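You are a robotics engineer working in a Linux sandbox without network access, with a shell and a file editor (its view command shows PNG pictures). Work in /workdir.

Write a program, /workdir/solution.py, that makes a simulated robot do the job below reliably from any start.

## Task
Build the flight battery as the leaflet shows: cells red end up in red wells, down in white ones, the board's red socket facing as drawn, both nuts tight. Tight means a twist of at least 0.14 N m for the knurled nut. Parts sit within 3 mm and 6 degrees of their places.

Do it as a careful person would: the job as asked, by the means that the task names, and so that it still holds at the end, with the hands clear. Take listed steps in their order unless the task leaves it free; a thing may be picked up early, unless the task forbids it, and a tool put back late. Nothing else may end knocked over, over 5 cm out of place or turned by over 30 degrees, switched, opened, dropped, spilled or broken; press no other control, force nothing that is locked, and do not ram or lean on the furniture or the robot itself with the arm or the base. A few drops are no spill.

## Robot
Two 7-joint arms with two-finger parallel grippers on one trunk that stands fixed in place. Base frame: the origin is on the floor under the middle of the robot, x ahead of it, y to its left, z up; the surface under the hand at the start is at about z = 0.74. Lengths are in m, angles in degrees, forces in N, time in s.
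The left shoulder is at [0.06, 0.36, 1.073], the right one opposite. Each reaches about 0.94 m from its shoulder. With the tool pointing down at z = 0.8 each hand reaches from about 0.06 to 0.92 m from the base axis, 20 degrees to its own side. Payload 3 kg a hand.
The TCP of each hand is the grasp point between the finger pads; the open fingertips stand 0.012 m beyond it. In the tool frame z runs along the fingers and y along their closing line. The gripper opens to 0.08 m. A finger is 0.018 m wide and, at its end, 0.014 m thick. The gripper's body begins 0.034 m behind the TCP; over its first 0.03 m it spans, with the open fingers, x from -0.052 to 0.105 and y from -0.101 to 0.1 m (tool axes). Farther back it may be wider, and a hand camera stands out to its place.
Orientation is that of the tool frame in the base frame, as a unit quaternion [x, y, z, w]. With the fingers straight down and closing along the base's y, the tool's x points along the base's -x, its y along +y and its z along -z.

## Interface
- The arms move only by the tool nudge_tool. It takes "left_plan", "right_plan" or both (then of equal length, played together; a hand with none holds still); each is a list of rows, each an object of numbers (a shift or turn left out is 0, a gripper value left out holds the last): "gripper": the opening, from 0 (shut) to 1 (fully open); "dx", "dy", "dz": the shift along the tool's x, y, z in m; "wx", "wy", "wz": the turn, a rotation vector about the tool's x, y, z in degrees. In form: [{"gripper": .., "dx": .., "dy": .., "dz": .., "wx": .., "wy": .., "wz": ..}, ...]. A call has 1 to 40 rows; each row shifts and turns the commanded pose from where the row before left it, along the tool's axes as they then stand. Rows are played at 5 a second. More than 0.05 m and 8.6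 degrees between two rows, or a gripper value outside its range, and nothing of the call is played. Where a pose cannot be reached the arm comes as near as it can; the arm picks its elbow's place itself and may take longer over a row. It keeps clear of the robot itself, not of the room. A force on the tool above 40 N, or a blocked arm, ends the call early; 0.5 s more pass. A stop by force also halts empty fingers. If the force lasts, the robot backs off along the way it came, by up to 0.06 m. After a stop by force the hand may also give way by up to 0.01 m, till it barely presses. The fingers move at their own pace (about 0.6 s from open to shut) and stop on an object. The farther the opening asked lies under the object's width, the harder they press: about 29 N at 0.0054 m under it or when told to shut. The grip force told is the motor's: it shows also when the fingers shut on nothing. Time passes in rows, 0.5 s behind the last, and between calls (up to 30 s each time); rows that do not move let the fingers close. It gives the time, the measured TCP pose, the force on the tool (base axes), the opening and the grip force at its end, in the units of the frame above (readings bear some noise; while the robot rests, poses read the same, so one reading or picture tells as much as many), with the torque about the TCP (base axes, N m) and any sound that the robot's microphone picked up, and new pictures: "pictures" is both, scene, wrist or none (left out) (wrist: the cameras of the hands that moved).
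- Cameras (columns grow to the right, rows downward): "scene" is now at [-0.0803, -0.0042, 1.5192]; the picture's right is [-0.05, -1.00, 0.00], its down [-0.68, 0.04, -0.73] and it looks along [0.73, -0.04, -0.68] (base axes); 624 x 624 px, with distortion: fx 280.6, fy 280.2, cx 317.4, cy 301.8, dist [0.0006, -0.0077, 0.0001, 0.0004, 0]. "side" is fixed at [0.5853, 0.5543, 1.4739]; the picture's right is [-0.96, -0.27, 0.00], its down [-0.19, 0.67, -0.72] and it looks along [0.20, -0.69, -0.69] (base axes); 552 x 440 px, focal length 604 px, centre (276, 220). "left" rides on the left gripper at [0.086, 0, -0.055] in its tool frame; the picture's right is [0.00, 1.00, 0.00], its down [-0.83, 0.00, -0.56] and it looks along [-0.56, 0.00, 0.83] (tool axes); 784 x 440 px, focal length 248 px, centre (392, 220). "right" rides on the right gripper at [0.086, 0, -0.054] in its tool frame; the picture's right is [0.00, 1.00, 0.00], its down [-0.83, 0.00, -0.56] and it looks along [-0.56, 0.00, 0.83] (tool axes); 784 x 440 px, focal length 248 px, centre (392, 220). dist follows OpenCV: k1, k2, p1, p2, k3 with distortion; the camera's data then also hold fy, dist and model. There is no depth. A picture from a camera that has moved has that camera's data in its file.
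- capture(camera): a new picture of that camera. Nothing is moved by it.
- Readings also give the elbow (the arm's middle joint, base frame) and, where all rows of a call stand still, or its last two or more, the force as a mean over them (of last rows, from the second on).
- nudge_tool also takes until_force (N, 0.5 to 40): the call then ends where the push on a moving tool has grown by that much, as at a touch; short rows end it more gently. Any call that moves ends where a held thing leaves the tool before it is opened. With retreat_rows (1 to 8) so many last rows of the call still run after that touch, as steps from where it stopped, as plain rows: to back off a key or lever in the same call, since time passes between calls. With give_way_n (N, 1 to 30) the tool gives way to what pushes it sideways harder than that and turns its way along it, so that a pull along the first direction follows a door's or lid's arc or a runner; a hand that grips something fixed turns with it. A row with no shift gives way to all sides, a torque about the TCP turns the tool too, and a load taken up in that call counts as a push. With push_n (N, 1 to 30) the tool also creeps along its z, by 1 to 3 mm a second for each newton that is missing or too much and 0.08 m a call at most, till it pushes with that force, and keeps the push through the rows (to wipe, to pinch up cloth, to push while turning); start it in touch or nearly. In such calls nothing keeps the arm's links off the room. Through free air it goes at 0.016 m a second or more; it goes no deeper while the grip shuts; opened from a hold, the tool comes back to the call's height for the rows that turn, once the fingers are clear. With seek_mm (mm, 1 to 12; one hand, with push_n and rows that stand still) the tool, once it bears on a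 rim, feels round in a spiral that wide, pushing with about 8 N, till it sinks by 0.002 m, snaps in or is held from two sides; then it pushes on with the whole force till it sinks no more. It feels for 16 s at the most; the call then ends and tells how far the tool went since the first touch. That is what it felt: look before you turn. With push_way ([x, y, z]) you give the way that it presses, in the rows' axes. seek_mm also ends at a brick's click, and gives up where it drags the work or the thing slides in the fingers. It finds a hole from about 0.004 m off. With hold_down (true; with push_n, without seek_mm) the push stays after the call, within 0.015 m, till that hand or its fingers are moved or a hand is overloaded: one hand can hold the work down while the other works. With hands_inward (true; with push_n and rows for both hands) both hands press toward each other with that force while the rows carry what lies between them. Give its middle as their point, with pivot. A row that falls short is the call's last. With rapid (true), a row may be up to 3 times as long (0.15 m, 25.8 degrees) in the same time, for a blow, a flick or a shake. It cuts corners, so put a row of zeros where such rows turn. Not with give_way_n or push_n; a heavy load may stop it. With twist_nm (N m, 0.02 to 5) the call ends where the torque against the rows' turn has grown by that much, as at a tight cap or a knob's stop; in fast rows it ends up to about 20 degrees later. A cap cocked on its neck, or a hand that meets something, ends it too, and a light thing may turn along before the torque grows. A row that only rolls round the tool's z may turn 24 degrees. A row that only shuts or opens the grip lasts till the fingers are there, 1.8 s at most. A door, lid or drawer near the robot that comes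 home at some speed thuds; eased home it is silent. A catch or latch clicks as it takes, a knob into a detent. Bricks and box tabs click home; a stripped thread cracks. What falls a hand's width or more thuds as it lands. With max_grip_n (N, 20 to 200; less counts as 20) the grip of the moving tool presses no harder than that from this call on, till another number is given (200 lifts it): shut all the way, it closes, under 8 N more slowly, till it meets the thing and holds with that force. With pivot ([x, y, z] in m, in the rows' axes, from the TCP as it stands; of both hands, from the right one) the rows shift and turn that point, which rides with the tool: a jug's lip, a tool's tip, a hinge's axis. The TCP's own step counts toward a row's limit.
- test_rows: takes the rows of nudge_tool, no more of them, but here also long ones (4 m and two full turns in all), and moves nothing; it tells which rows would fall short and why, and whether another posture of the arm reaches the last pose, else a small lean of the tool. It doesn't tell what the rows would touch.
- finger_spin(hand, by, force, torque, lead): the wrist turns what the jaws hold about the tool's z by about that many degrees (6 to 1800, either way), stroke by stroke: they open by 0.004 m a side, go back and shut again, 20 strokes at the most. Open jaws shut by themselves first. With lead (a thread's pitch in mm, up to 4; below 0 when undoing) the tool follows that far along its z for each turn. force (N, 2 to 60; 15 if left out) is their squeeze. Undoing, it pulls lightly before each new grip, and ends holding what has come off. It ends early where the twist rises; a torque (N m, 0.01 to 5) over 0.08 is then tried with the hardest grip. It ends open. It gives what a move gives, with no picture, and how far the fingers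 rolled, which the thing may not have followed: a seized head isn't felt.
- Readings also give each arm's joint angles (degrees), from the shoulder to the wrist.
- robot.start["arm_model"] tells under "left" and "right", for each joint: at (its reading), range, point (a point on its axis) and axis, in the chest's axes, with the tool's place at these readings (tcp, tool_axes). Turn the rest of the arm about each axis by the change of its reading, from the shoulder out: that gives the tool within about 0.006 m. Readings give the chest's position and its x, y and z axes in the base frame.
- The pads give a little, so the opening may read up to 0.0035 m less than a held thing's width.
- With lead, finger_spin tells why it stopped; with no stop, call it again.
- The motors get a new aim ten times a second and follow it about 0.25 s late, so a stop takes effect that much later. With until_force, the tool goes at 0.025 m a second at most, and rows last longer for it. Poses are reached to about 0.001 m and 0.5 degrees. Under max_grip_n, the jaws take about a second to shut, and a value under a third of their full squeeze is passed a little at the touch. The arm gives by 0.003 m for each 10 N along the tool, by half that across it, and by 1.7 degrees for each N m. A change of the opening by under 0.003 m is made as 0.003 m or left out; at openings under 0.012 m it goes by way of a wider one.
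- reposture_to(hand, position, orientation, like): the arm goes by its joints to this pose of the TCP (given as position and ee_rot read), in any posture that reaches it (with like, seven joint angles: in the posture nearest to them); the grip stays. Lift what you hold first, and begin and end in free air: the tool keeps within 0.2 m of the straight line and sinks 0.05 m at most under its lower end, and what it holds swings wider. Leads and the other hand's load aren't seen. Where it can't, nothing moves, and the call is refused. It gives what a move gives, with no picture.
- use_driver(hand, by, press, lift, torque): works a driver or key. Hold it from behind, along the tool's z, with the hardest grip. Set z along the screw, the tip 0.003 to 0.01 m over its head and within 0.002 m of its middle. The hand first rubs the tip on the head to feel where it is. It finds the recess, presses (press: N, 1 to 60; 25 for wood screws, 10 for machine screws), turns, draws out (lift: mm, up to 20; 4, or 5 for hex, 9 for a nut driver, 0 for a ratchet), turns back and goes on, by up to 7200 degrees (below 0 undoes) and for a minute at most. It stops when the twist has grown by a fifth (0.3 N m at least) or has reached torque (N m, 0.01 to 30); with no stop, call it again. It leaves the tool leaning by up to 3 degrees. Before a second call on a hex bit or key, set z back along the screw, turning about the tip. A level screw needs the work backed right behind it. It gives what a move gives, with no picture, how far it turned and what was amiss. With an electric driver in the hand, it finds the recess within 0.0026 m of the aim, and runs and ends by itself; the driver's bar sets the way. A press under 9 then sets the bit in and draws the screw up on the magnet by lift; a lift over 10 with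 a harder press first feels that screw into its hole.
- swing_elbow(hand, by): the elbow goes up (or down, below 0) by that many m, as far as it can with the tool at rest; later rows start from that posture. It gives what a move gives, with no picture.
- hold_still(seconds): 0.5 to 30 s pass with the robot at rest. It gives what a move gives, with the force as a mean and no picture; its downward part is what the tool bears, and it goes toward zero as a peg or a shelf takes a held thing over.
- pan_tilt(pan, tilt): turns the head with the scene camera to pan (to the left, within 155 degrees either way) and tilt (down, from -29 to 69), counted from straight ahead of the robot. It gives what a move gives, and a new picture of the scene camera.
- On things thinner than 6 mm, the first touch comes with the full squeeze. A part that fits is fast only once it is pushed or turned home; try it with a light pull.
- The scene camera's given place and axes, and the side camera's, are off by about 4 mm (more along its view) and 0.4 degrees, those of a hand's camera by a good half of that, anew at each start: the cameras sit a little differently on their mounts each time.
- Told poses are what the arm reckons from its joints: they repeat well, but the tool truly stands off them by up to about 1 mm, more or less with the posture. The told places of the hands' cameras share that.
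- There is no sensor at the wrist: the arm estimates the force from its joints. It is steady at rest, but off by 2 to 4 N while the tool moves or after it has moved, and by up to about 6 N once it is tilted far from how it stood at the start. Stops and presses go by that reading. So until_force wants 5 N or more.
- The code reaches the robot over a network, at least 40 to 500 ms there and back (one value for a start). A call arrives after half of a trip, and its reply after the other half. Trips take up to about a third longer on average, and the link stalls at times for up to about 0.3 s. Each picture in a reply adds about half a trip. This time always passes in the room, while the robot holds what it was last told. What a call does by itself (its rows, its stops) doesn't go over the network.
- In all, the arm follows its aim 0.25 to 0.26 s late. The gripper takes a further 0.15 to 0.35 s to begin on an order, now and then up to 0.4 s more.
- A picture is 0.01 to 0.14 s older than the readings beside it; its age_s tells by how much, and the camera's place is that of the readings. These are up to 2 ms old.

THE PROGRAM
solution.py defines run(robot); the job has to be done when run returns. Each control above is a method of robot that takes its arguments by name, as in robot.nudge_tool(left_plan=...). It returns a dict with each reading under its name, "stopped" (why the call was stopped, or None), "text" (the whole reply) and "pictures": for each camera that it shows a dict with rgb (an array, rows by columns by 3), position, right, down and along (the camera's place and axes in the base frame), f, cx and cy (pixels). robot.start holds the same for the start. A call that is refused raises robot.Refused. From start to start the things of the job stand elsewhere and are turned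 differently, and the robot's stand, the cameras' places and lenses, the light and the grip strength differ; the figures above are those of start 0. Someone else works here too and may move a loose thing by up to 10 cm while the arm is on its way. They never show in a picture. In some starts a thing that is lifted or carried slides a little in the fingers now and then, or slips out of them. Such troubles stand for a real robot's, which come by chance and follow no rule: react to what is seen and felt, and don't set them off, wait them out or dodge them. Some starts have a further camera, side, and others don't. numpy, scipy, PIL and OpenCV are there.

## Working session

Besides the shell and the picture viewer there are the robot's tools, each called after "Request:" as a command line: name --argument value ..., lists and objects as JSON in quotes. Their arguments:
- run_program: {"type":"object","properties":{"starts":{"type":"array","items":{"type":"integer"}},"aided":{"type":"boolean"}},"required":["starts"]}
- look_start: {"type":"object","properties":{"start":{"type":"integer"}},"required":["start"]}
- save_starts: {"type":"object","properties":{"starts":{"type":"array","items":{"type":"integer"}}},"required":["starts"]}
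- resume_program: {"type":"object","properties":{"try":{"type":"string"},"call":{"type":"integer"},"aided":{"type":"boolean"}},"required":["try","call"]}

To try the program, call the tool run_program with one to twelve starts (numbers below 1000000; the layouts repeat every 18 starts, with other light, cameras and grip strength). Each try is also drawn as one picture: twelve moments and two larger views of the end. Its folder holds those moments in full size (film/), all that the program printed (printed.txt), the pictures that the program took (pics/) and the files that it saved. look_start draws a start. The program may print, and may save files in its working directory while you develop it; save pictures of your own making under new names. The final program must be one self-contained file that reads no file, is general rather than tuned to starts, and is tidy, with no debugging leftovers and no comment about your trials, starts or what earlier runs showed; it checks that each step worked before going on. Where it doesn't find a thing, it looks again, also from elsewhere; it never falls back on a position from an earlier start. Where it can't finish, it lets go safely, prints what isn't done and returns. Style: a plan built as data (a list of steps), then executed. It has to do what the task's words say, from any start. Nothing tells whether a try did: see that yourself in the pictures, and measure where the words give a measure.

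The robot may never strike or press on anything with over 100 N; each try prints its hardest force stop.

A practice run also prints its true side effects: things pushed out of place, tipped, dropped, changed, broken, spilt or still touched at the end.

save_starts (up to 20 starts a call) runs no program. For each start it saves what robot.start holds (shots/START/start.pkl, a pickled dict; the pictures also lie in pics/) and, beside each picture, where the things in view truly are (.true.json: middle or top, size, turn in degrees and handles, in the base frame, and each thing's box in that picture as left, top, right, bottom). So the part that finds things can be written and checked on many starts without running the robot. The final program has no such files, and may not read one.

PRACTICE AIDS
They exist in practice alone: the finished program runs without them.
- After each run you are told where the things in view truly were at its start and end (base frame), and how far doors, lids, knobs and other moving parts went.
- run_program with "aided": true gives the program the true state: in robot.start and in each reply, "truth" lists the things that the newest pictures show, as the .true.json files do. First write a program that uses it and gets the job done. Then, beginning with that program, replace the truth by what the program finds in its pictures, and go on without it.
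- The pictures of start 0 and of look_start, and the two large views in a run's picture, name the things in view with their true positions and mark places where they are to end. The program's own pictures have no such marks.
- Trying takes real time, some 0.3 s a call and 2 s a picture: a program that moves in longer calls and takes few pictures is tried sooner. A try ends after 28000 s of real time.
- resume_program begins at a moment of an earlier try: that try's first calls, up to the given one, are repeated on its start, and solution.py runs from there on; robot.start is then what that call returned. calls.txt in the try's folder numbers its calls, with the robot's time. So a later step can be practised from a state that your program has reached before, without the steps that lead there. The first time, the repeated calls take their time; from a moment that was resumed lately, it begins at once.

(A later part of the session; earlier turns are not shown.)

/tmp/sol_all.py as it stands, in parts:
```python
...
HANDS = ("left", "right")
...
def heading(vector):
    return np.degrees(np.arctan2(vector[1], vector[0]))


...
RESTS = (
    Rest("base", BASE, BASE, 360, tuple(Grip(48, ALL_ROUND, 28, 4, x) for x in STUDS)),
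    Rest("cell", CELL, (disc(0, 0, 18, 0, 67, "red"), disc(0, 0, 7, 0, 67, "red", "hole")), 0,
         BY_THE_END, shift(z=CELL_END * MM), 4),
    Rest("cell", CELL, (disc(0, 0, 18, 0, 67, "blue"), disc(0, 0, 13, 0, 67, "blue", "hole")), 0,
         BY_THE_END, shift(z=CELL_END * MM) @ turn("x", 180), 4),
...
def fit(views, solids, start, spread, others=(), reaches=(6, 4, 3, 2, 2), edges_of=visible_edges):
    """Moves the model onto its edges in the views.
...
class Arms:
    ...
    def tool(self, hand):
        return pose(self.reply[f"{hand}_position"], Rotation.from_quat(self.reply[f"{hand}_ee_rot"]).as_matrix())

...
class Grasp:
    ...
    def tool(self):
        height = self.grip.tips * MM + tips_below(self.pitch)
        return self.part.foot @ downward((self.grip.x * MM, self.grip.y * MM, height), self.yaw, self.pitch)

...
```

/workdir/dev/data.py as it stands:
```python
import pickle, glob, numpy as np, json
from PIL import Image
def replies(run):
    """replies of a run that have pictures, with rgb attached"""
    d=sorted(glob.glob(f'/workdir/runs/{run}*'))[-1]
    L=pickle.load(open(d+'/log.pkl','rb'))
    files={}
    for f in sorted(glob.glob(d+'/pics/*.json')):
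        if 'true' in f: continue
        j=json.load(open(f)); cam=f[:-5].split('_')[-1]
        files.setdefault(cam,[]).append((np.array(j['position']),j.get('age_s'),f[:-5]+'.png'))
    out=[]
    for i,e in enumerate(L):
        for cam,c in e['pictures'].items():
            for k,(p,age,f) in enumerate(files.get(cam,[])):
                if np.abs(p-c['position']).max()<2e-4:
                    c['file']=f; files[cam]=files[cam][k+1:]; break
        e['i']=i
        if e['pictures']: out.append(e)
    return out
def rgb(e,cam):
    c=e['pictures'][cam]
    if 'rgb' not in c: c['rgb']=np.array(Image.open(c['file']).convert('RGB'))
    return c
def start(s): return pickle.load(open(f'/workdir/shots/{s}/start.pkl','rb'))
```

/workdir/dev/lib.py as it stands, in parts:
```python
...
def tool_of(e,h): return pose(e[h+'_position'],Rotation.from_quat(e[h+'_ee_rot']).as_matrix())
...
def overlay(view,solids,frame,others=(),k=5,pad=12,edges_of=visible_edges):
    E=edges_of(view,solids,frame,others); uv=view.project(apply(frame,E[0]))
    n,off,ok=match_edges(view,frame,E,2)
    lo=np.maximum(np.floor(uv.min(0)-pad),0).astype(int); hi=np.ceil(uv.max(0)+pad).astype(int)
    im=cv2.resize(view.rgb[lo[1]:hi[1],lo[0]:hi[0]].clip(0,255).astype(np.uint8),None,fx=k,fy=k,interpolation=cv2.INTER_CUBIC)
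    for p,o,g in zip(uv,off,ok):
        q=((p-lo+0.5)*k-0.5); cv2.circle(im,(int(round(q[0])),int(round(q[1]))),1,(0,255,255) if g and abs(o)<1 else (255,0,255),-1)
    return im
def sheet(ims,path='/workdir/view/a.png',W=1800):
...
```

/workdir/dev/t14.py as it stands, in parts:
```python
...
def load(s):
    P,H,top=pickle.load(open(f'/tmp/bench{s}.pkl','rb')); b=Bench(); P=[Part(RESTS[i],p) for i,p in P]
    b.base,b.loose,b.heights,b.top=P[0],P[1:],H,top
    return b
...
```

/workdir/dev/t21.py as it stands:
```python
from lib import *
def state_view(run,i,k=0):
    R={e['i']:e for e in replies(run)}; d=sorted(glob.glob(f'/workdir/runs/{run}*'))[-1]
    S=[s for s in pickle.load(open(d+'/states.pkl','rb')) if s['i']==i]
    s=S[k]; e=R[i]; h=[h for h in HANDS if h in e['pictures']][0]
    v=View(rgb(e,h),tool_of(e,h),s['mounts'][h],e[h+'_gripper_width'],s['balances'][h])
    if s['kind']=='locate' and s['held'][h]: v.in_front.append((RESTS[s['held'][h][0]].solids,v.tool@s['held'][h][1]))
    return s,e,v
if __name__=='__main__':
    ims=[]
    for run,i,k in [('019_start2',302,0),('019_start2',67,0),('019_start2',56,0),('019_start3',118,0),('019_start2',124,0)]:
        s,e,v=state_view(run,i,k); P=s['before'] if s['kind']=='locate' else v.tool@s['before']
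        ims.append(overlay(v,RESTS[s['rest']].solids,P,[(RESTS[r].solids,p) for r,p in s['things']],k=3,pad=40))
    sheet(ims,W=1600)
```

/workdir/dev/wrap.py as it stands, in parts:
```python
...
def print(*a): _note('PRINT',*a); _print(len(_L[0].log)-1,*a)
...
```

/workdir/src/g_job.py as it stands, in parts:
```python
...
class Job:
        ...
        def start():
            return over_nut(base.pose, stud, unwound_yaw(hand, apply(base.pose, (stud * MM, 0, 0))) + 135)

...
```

```bash
cd /workdir/runs; sh_(){ awk -v a=$2 -v b=$3 '$1>=a && $1<=b' 020_start$1/notes.txt | cut -c1-170; }; echo == 15; sh_ 15 90 120;  sh_ 15 186 232; echo == 10; sh_ 10 17 29 | grep -v "locate base"; sh_ 10 138 143; sh_ 10 180 196; echo == 8; sh_ 8 101 112;  echo == 14; sh_ 14 103 110
```

```text
== 15
  91   locate spacer q0.73 n257 [826.3 -11.7 740.1] y164.1 t[-0. -0.] moved [-0.4 -0.6  0.1] ERR [0.3 0.3] foot 0.1 yaw 164.0 tilt 0
  93    guarded l free off [ 0.3  0.9 -0.6] F [-2.0, -1.2, -0.8]
  94  pick left spacer yaw 180 pitch -24 w 57.4 N 39.3
  95 PRINT spacer: the left arm was stopped: stopped in row 11 (left hand): the held thing left the tool; the commanded pose is now the measured one
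  96 PRINT spacer: the spacer slipped out of the left hand
 100  survey missing [] ba0(630 75 0.50) sp4(732 32 0.74) bo5(719 -218 0.69) nu6(630 -68 1.00) nu6(576 -170 1.00)
 103   locate spacer q0.74 n260 [733.1  30.5 740. ] y127.5 t[-0.  0.] moved [ 0.6 -1.3 -0. ] ERR [ 0.1 -0.5] foot -0.0 yaw 127.0 tilt 0
 105    guarded r free off [ 0.4 -0.1  0.2] F [-0.6, 0.2, 1.2]
 107  pick right spacer yaw 0 pitch 0 w 71.9 N 0.1
 107 PRINT spacer: the fingers missed the spacer
 111  survey missing [] ba0(629 75 0.49) sp4(820 48 0.72) bo5(719 -218 0.72) nu6(630 -69 1.00) nu6(576 -169 1.00)
 114   locate spacer q0.75 n262 [821.4  48.6 740.1] y122.8 t[-0. -0.] moved [1.  0.3 0.1] ERR [ 0.4 -0.4] foot 0.1 yaw 123.0 tilt 0
 116    guarded l free off [0.1 0.1 1.5] F [-2.1, -0.6, 0.7]
 117  pick left spacer yaw 180 pitch -16 w 57.4 N 40.5
 118   measure l spacer q0.73 n240 [ 5.3 -0.  16.4] moved [ 0.4  0.1 -0.9] [-0.2 -0.4 -0.1] z 834.4 ERR [0.3 0.3] foot 0.4 yaw 89.0 tilt 0
 118   locate base q0.80 n96 [629.8  74.9 740. ] y89.0 t[-0. -0.] moved [0.4 0.1 0. ] ERR [-0.2 -0.1] foot 0.0 yaw 89.0 tilt 0
 120    guarded l free off [0.1 0.4 0.6] F [-0.8, -0.7, 0.2]
 120   measure l spacer q0.73 n239 [ 5.2 -0.  16.5] moved [-0.1  0.   0.1] [-0.  0.  0.] z 826.6 ERR [-0.1  0. ] foot 0.6 yaw 89.0 tilt 0
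 120   locate base q0.85 n98 [629.9  75.1 740. ] y89.4 t[-0.  0.] moved [ 0.1  0.2 -0. ] ERR [-0.1  0.1] foot 0.0 yaw 89.0 tilt 0
 204   locate base q0.12 n9 [635.2  73.1 740. ] y80.3 t[-0.  0.] moved [0. 0. 0.] ERR [ 7.2 -1.9] foot 0.0 yaw 72.0 tilt 0
 204 PRINT run nut 2 down: the base is not where it was
 208  survey missing [] ba0(635 73 0.49)
 211   locate base q0.00 n0 [635.2  73.1 740. ] y80.3 t[-0.  0.] moved [0. 0. 0.] ERR [ 7.2 -1.9] foot 0.0 yaw 72.0 tilt 0
 211 PRINT run nut 2 down: the base is not where it was
 215  survey missing [] ba0(635 73 0.49)
 218   locate base q0.37 n31 [619.3  75.2 740. ] y71.4 t[0. 0.] moved [-15.9   2.   -0. ] ERR [-8.7  0.2] foot 0.0 yaw 72.0 tilt 0
 220    guarded l stop off [ 0.8 -0.4  9.9] F [-0.3, -0.1, 1.5]
 220 PRINT run nut 2 down: the fingers met something on their way to the nut
 224  survey missing [] ba0(619 75 0.49)
 227   locate base q0.67 n14 [626.9  74.  740. ] y72.1 t[-0. -0.] moved [ 7.6 -1.2 -0. ] ERR [-1.1 -1. ] foot -0.0 yaw 72.0 tilt 0
 229    guarded l free off [-0.1  0.6 -0.1] F [-2.2, -0.7, -0.6]
 230   locate base q1.00 n18 [628.4  75.6 740. ] y71.1 t[ 0. -0.] moved [1.5 1.7 0. ] ERR [0.4 0.6] foot -0.0 yaw 72.0 tilt 0
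 230 STEP tighten nut 1 t 556.0 real 426
 232   locate base q0.64 n88 [627.6  74.6 740. ] y71.8 t[-0. -0.] moved [-0.8 -1.1 -0. ] ERR [-0.4 -0.4] foot -0.0 yaw 72.0 tilt 0
== 10
  18    guarded l free off [-0.2  0.  -0. ] F [-0.3, 0.9, -1.6]
  19  pick left cell yaw 315 pitch 0 w 17.8 N 26.8
  20   measure l cell q0.84 n71 [-0.3 -0.  25.2] moved [-0.3  0.1 -0.2] [ 0.7 -0.2  0. ] z 866.0 ERR [ 0.1 -1.2] foot -1.5 yaw -97.0 tilt 1
  22    guarded l free off [0.3 0.2 0.3] F [-0.6, 1.2, -1.1]
  22   measure l cell q0.86 n73 [-0.3  0.  25.6] moved [-0.   0.1  0.4] [ 0.7  0.6 -0. ] z 800.2 ERR [ 0.1 -1.8] foot -1.3 yaw -97.0 tilt 1
  23    guarded l stop off [ 0.   0.2 16.4] F [0.4, 1.9, -0.8]
  23   measure l cell q0.86 n59 [-0.1  0.  25.6] moved [ 0.2 -0.   0. ] [ 0.4  0.4 -0. ] z 790.7 ERR [ 0.  -1.2] foot -1.8 yaw -97.0 tilt 1
  24    guarded l free off [ 0.  -0.4  0.9] F [-0.3, 0.4, -3.0]
  24   measure l cell q0.85 n72 [-0.4 -0.  25.7] moved [-0.3 -0.   0.1] [-0.3 -0.1 -0. ] z 801.3 ERR [ 0.5 -1.8] foot -1.2 yaw -97.0 tilt 2
  25    guarded l stop off [ 0.1  0.4 17.1] F [0.3, 0.2, -1.8]
  25   measure l cell q0.86 n59 [-0.  -0.  25.6] moved [ 0.3  0.  -0.1] [0.2 0.1 0. ] z 791.3 ERR [ 0.5 -1.2] foot -1.2 yaw -98.0 tilt 2
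  26    guarded l free off [ 0.2 -0.5  0. ] F [-1.4, 2.3, -3.0]
  26   measure l cell q0.84 n71 [-0.3 -0.  25.7] moved [-0.3 -0.   0.1] [-0.2 -0.2 -0. ] z 800.4 ERR [ 0.8 -1.8] foot -1.1 yaw -98.0 tilt 2
  27    guarded l stop off [-0.3 -0.3 17.5] F [0.7, 2.4, -0.5]
  27   measure l cell q0.86 n59 [-0.2 -0.  25.6] moved [ 0.1 -0.  -0. ] [ 0.1  0.2 -0. ] z 791.7 ERR [-0.3 -1.8] foot -1.8 yaw -97.0 tilt 1
  28    guarded l free off [-0.3  0.5  0.2] F [0.0, 0.3, -1.0]
  28   measure l cell q0.86 n73 [-0.4 -0.  25.7] moved [-0.2  0.   0. ] [-0.2 -0.2  0. ] z 800.6 ERR [-0.5 -1.8] foot -1.9 yaw -97.0 tilt 1
  29    guarded l stop off [ 0.3 -0.  17.8] F [0.7, 1.0, -0.5]
  29   measure l cell q0.87 n62 [-0.2 -0.  25.6] moved [ 0.2 -0.  -0.1] [0.2 0.2 0. ] z 792.1 ERR [ 0.1 -1.5] foot -1.4 yaw -97.0 tilt 2
  29 PRINT cell red end up in the well at (-24, -17.5): the cell doesn't go home
 139   locate nut q1.00 n31 [631.7 -30.9 740. ] y-0.0 t[ 0. -0.] moved [-0.4 -1.2  0. ] ERR [-0.3  0.1] foot 0.0 yaw -101.0 tilt 0
 141    guarded l free off [-0.3 -1.  -0.9] F [0.7, 1.5, -0.8]
 143  pick left nut yaw 270 pitch 0 w 34.0 N 0.0
 143 PRINT nut 1 on its stud: the fingers missed the nut
 182   locate base q0.87 n48 [706.3  80.3 740. ] y-90.2 t[-0.  0.] moved [-0.9  1.3 -0. ] ERR [0.3 0.3] foot -0.0 yaw -91.0 tilt 0
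 182 STEP nut 2 on its stud t 412.4 real 336
 184   locate nut q1.00 n31 [650.9 165.8 740. ] y-0.0 t[-0.  0.] moved [-0.9 -0.7  0. ] ERR [-0.1 -0.2] foot 0.0 yaw -7.0 tilt 0
 186    guarded l free off [ 0.   1.1 -0.5] F [0.1, 1.8, -0.4]
 187  pick left nut yaw 285 pitch -8 w 19.2 N 27.3
 188   measure l nut q1.00 n28 [ 0.4  0.  16.1] moved [-0.8  0.   0. ] [-0. -0.  0.] z 833.9 ERR [-0.2 -1.6] foot -0.1 yaw -23.0 tilt 0
 188   locate base q0.00 n0 [706.3  80.3 740. ] y-90.2 t[-0.  0.] moved [0. 0. 0.] ERR [0.3 0.3] foot -0.0 yaw -91.0 tilt 0
 188 PRINT nut 2 on its stud: the base is not where it was
 190    guarded l stop off [-0.7  0.   5.4] F [0.3, 0.8, -1.5]
 196  survey missing [] ba0(706 80 0.85) nu6(614 -0 1.00)
== 8
 103   locate board q0.44 n85 [ 800.7 -102.6  740. ] y-64.0 t[0. 0.] moved [0. 0. 0.] ERR [-0.3 -0.6] foot -0.0 yaw -64.0 tilt 0
 103  pick right board yaw 90 pitch -8 w 37.7 N 0.0
 103 PRINT board: the board is not where it was
 107  survey missing [] ba0(631 2 0.81) bo5(801 -102 0.60) nu6(622 -151 1.00) nu6(682 -132 1.00)
 110   locate board q0.50 n97 [ 800.1 -102.1  739.9] y-64.2 t[0. 0.] moved [-1.2  0.2 -0.1] ERR [-0.9 -0.1] foot -0.1 yaw -64.0 tilt 0
 112    guarded r free off [-0.  -0.5 -0. ] F [-0.4, -0.1, 0.7]
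== 14
 104   locate base q0.81 n75 [629.9 -14.8 740.2] y-90.4 t[0. 0.] moved [-0.1  0.2  0. ] ERR [-0.1  0.2] foot 0.2 yaw -90.0 tilt 0
 104 STEP board t 253.5 real 203
 106   locate board q0.60 n111 [822.3 -52.5 739.9] y139.0 t[0. 0.] moved [-2.2  1.1 -0.1] ERR [0.3 0.5] foot -0.1 yaw 139.0 tilt 0
 108    guarded r free off [-0.   1.1  0.4] F [-2.4, 1.5, -0.5]
 109  pick right board yaw 270 pitch -16 w 23.3 N 30.1
 110   measure r board q0.08 n10 [ 5.4 -0.  17.5] moved [0. 0. 0.] [0. 0. 0.] z 834.4 ERR [-0.5 -0.3] foot 6.4 yaw -91.0 tilt 2
 110 PRINT board: the board has shifted in the right hand
```

```bash
cd /workdir/dev; python3 - <<'EOF'
from lib import *
d=start(0)
for h in HANDS:
    m=d['arm_model'][h]
    print(h,{k:v for k,v in m.items() if k!='joints'})
    for j in m['joints']: print(j)
for f in sorted(glob.glob('/workdir/runs/0[12][890]_*/log.pkl')):
    if '010' in f: continue
    L=pickle.load(open(f,'rb'))
    out=f.split('/')[3]
    for h in HANDS:
        Q=np.array([e[h+'_joint angles'] for e in L]); out+=' %s %s %s'%(h[0],Q.min(0).round().astype(int),Q.max(0).round().astype(int))
    print(out,sum('out of reach' in e['text'] for e in L))
L=pickle.load(open('/workdir/runs/020_start17/log.pkl','rb'))
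for i in list(range(108,120))+list(range(170,180))+list(range(184,190)): print(i,L[i]['right_position'],L[i]['right_joint angles'],L[i]['right_elbow'],'%.0f'%heading(-tool_of(L[i],'right')[:3,0]))
EOF
```

```text
left {'at': [17.29, -12.66, 6.5, 129.28, 1.59, 63.33, 22.93], 'range': [[-164.0, 164.0], [-99.0, 99.0], [-164.0, 164.0], [6.0, 174.0], [-164.0, 164.0], [-33.0, 179.0], [-209.0, 119.0]], 'point': [[0.06, 0.36, 0.0], [0.06, 0.36, 0.0], [-0.0061, 0.3806, 0.3083], [0.0674, 0.3479, 0.3263], [0.4167, 0.1978, 0.2275], [0.4167, 0.1978, 0.2275], [0.4977, 0.1636, 0.1205]], 'axis': [[0.0, 0.0, -1.0], [0.2971, 0.9548, 0.0], [0.2093, -0.0651, -0.9757], [0.4006, 0.9159, 0.0248], [-0.823, 0.3478, 0.4491], [0.3893, 0.9211, 0.0], [0.0003, -0.0001, 1.0]], 'slides': [False, False, False, False, False, False, False], 'tcp': [0.4977, 0.1636, 0.0205], 'tool_axes': [[-1.0, -0.0003, 0.0003], [-0.0003, 1.0, 0.0001], [-0.0003, 0.0001, -1.0]]}Traceback (most recent call last):
  File "<stdin>", line 6, in <module>
KeyError: 'joints'
```

```bash
cd /workdir/dev; python3 - <<'EOF'
from lib import *
d=start(0)
print(d['arm_model']['right'])
for f in sorted(glob.glob('/workdir/runs/0[12][890]_*/log.pkl')):
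    if '010' in f: continue
    L=pickle.load(open(f,'rb'))
    out=f.split('/')[3]
    for h in HANDS:
        Q=np.array([e[h+'_joint angles'] for e in L]); out+=' %s %s %s'%(h[0],Q.min(0).round().astype(int),Q.max(0).round().astype(int))
    print(out,sum('out of reach' in e['text'] for e in L))
L=pickle.load(open('/workdir/runs/020_start17/log.pkl','rb'))
for i in list(range(108,120))+list(range(170,180))+list(range(184,190)): print(i,L[i]['right_position'],L[i]['right_joint angles'],L[i]['right_elbow'],'%.0f'%heading(-tool_of(L[i],'right')[:3,0]))
EOF
```

```text
{'at': [8.14, 6.66, 4.6, 116.75, -0.72, 56.61, 13.06], 'range': [[-164.0, 164.0], [-99.0, 99.0], [-164.0, 164.0], [6.0, 174.0], [-164.0, 164.0], [-33.0, 179.0], [-209.0, 119.0]], 'point': [[0.06, -0.36, 0.0], [0.06, -0.36, 0.0], [0.0963, -0.3548, 0.3139], [0.1762, -0.3367, 0.3043], [0.5329, -0.2548, 0.1619], [0.5329, -0.2548, 0.1619], [0.6187, -0.235, 0.055]], 'axis': [[0.0, 0.0, 1.0], [-0.1417, 0.9899, 0.0], [0.1147, 0.0164, 0.9933], [-0.2202, 0.9754, 0.0093], [0.8134, 0.1888, -0.5502], [-0.2269, 0.9739, -0.0011], [0.0004, -0.0011, -1.0]], 'slides': [False, False, False, False, False, False, False], 'tcp': [0.6187, -0.2351, -0.045], 'tool_axes': [[-1.0, -0.0009, -0.0004], [-0.0009, 1.0, -0.0011], [0.0004, -0.0011, -1.0]]}
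018_start12 l [-139  -66   -1   74  -39   28 -117] [ 20  77 144 146  67  70  71] r [ -37  -30  -17   51  -33   20 -169] [ 48  71  42 146  79  89  30] 0
019_start1 l [ -97  -69   -5   61  -42   29 -115] [ 26  63 112 146  72  74  55] r [ -13  -35  -38   64  -23   27 -181] [ 63  67  20 146 107  72  20] 0
019_start2 l [-143  -66   -9   62  -26   22 -131] [ 27  90 143 146  94  95  71] r [ -12  -32  -32   45  -20   22 -175] [ 53  76  22 147 104  77  26] 0
019_start3 l [-139  -68   -6   49  -29    3  -88] [ 20  98 141 146  73  71  42] r [-33 -29 -19  80 -32  35 -81] [ 39  56  39 146  84  80  26] 0
019_start4 l [-115  -62  -14   75  -45   32 -134] [ 29  55 134 146  97  75  59] r [ -23  -29  -20   61  -28   24 -170] [ 49  64  32 146  92  65  20] 0
020_start10 l [-138  -71    1   65  -43   24 -108] [ 10  65 144 146  70  77  59] r [   3  -33  -47   52  -21   34 -184] [ 55  75   6 146 108  88  34] 0
020_start11 l [-117  -31   -2   54  -90  -33 -122] [ 14  99 121 146  39  82 115] r [ -13  -33  -39   61  -23   22 -174] [ 53  75  27 146  96  95  24] 0
020_start13 l [-126  -82    4   51  -28    0 -117] [ 25  75 132 146  99  84  69] r [ -30  -29  -21   58  -16   24 -172] [ 44  66  33 146  96  73  20] 0
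020_start14 l [-106  -70   -9   70  -42   28 -113] [ 26  68 113 146  71  74  55] r [ -16  -40  -48   52  -30    8 -180] [ 61  74  22 146  90 101  33] 0
020_start15 l [-138  -85    5   45  -48   34 -142] [ 17  61 142 145  90  91  52] r [  -8  -35  -38   54  -26   16 -167] [ 54  70  27 146  95  89  29] 0
020_start16 l [-119  -64   -4   78  -17    6 -138] [ 26  72 142 146  71  72  51] r [  -6  -78 -140   52  -78    2 -136] [162  75  13 146  89 100  26] 0
020_start17 l [-138  -79    6   46  -28   11 -114] [ 20  86 146 144  67  82  69] r [ -14  -99 -134   35 -113   29 -177] [164  78  35 146  96 103  65] 16
020_start5 l [-138  -76    1   56  -52   17 -160] [ -8  99 145 148  94  87  57] r [   1  -90 -111   43  -51   34 -186] [164  71   5 146 105  85  32] 0
020_start6 l [-138  -74    2   62  -29   21 -122] [ 21  76 143 144  94  79  73] r [   1  -69 -121   60  -26   26 -183] [146  72   6 146  91 102  24] 0
020_start7 l [-126  -75   -9   64  -41   29 -110] [ 19  63 144 146  75  74  65] r [ -10  -39  -46   71  -29   28 -186] [ 53  58  16 146 103  82  31] 0
020_start8 l [-136  -76    0   55  -46   29 -131] [ 18  50 141 146  96  76  56] r [   2  -40  -47   64  -30   30 -178] [ 60  68   5 146 109  79  33] 0
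020_start9 l [-138  -66   -5   66  -38    9 -119] [ 19  94 144 146  68  71  72] r [ -26  -28  -20   80  -26   17 -171] [ 46  56  33 146  84  88  24] 0
108 [0.4491, -0.4196, 1.0684] [45.3, -41.6, -48.3, 144.7, -31.9, 68.8, 18.1] [-0.0149, -0.523, 1.3461] -0
109 [0.449, -0.4196, 1.0685] [45.3, -41.6, -48.3, 144.7, -31.9, 68.8, 18.1] [-0.0149, -0.523, 1.3461] -0
110 [0.4491, -0.4196, 1.0684] [45.3, -41.6, -48.3, 144.7, -31.9, 68.8, 18.1] [-0.0149, -0.523, 1.3461] -0
111 [0.4491, -0.4196, 1.0684] [45.3, -41.6, -48.3, 144.7, -31.9, 68.8, 18.1] [-0.0149, -0.523, 1.3461] -0
112 [0.4492, -0.4194, 1.0684] [45.3, -41.6, -48.3, 144.7, -31.9, 68.8, 18.0] [-0.0149, -0.523, 1.3461] -0
113 [0.4492, -0.4194, 1.0684] [45.3, -41.6, -48.3, 144.7, -31.9, 68.8, 18.0] [-0.0149, -0.523, 1.3461] -0
114 [0.6816, -0.1764, 0.849] [145.3, -48.0, -128.6, 110.8, -44.4, 33.1, -20.3] [0.318, -0.4599, 1.2462] 60
115 [0.6815, -0.1756, 0.8492] [145.0, -48.1, -128.6, 111.1, -44.7, 32.1, -20.1] [0.318, -0.4621, 1.2459] 60
116 [0.681, -0.1744, 0.7578] [148.6, -60.1, -133.8, 105.7, -57.3, 28.9, -13.8] [0.349, -0.4671, 1.1809] 60
117 [0.6811, -0.1746, 0.7579] [148.6, -60.0, -133.8, 105.7, -57.3, 28.9, -13.8] [0.349, -0.4671, 1.1809] 60
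118 [0.7226, 0.0193, 0.8464] [163.8, -92.9, -91.9, 79.8, -106.8, 80.3, 65.0] [0.386, -0.369, 1.0539] 0
119 [0.7227, 0.0193, 0.8468] [163.7, -92.9, -91.8, 79.8, -106.8, 80.2, 64.9] [0.386, -0.369, 1.0539] 0
170 [0.4504, -0.4204, 1.0706] [70.0, -68.3, -60.5, 140.5, -53.8, 90.5, 36.3] [0.0319, -0.6459, 1.2271] 0
171 [0.4505, -0.4203, 1.0706] [69.9, -68.3, -60.5, 140.5, -53.8, 90.5, 36.3] [0.0319, -0.6459, 1.2271] 0
172 [0.4504, -0.4204, 1.0706] [69.9, -68.3, -60.5, 140.5, -53.8, 90.5, 36.3] [0.0319, -0.6459, 1.2271] 0
173 [0.653, -0.2166, 0.8496] [129.6, -74.0, -101.7, 108.2, -78.1, 74.4, -5.6] [0.3189, -0.5462, 1.144] 60
174 [0.6527, -0.2154, 0.8492] [129.8, -74.0, -101.7, 108.2, -78.1, 74.3, -5.0] [0.3191, -0.5448, 1.1441] 60
175 [0.6527, -0.2164, 0.756] [133.3, -79.3, -110.6, 105.3, -84.7, 67.7, -4.6] [0.3332, -0.5371, 1.1032] 60
176 [0.6527, -0.2165, 0.756] [133.3, -79.3, -110.6, 105.3, -84.7, 67.6, -4.6] [0.3332, -0.5371, 1.1032] 60
177 [0.7521, -0.0603, 0.8473] [163.7, -90.1, -92.5, 66.6, -89.1, 87.6, -35.2] [0.3859, -0.3701, 1.0689] 85
178 [0.7518, -0.0609, 0.8471] [163.5, -90.1, -92.6, 66.8, -89.1, 87.5, -35.1] [0.386, -0.3709, 1.069] 85
179 [0.7519, -0.0599, 0.847] [163.6, -92.1, -89.9, 66.6, -92.0, 89.2, -35.1] [0.3859, -0.3701, 1.062] 85
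184 [0.7527, -0.0581, 0.8642] [163.5, -88.2, -92.9, 66.9, -87.2, 87.3, -36.0] [0.3861, -0.3709, 1.0788] 86
185 [0.7527, -0.0581, 0.8641] [163.5, -88.2, -92.9, 66.9, -87.2, 87.3, -36.0] [0.3861, -0.3709, 1.0788] 86
186 [0.7535, -0.058, 0.8638] [163.7, -88.1, -93.0, 66.6, -87.0, 87.2, -43.9] [0.3859, -0.3699, 1.079] 94
187 [0.7619, -0.0676, 0.8625] [163.6, -90.7, -89.8, 65.0, -90.5, 89.1, -122.1] [0.3861, -0.37, 1.07] 171
188 [0.7626, -0.0674, 0.8468] [163.8, -92.7, -89.2, 64.8, -92.9, 88.7, -137.5] [0.3859, -0.369, 1.059] -174
189 [0.7625, -0.0665, 0.8457] [163.9, -92.7, -89.3, 64.6, -92.9, 88.6, -138.0] [0.3859, -0.3681, 1.0591] -173
```

```bash
cd /workdir/dev; awk '$1>=20 && $1<=24' ../runs/020_start10/notes.txt | grep "locate base" | cut -c1-150; cat > t22.py <<'EOF'
from t21 import *
def fitted(run,i,k,zoom=6,pad=8,spread=(2,)*5+(0.01,)):
    s,e,v=state_view(run,i,k); P=s['before'] if s['kind']=='locate' else v.tool@s['before']
    th=[(RESTS[r].solids,p) for r,p in s['things']]; S=RESTS[s['rest']].solids
    f=fit([v],S,P,spread,th,(9,6,4,2,2))
    return overlay(v,S,f.pose,th,k=zoom,pad=pad)
if __name__=='__main__':
    sheet([fitted('020_start10',22,0),fitted('018',75,0),fitted('018',73,0),fitted('020_start10',188,0,zoom=7,pad=22),fitted('020_start10',22,1,zoom=5)],W=1900)
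EOF
python3 t22.py
```

```text
  20   locate base q0.97 n267 [705.6  76.2 739.8] y-89.5 t[ 0. -0.] moved [-0.1  0.8  0. ] ERR [ 0.6 -0.8] foot -0.2 yaw -89.0 tilt 0
  22   locate base q0.81 n154 [705.6  75.7 740.1] y-89.3 t[-0.  0.] moved [-0.  -0.5  0.3] ERR [ 0.6 -1.3] foot 0.1 yaw -89.0 tilt 0
  23   locate base q0.75 n140 [706.3  75.1 740. ] y-89.4 t[-0.  0.] moved [ 0.6 -0.5 -0.1] ERR [ 0.3 -1.9] foot -0.0 yaw -90.0 tilt 0
  24   locate base q0.80 n155 [706.2  75.4 739.9] y-89.4 t[-0.  0.] moved [-0.   0.3 -0.1] ERR [ 0.2 -1.6] foot -0.1 yaw -90.0 tilt 0
```

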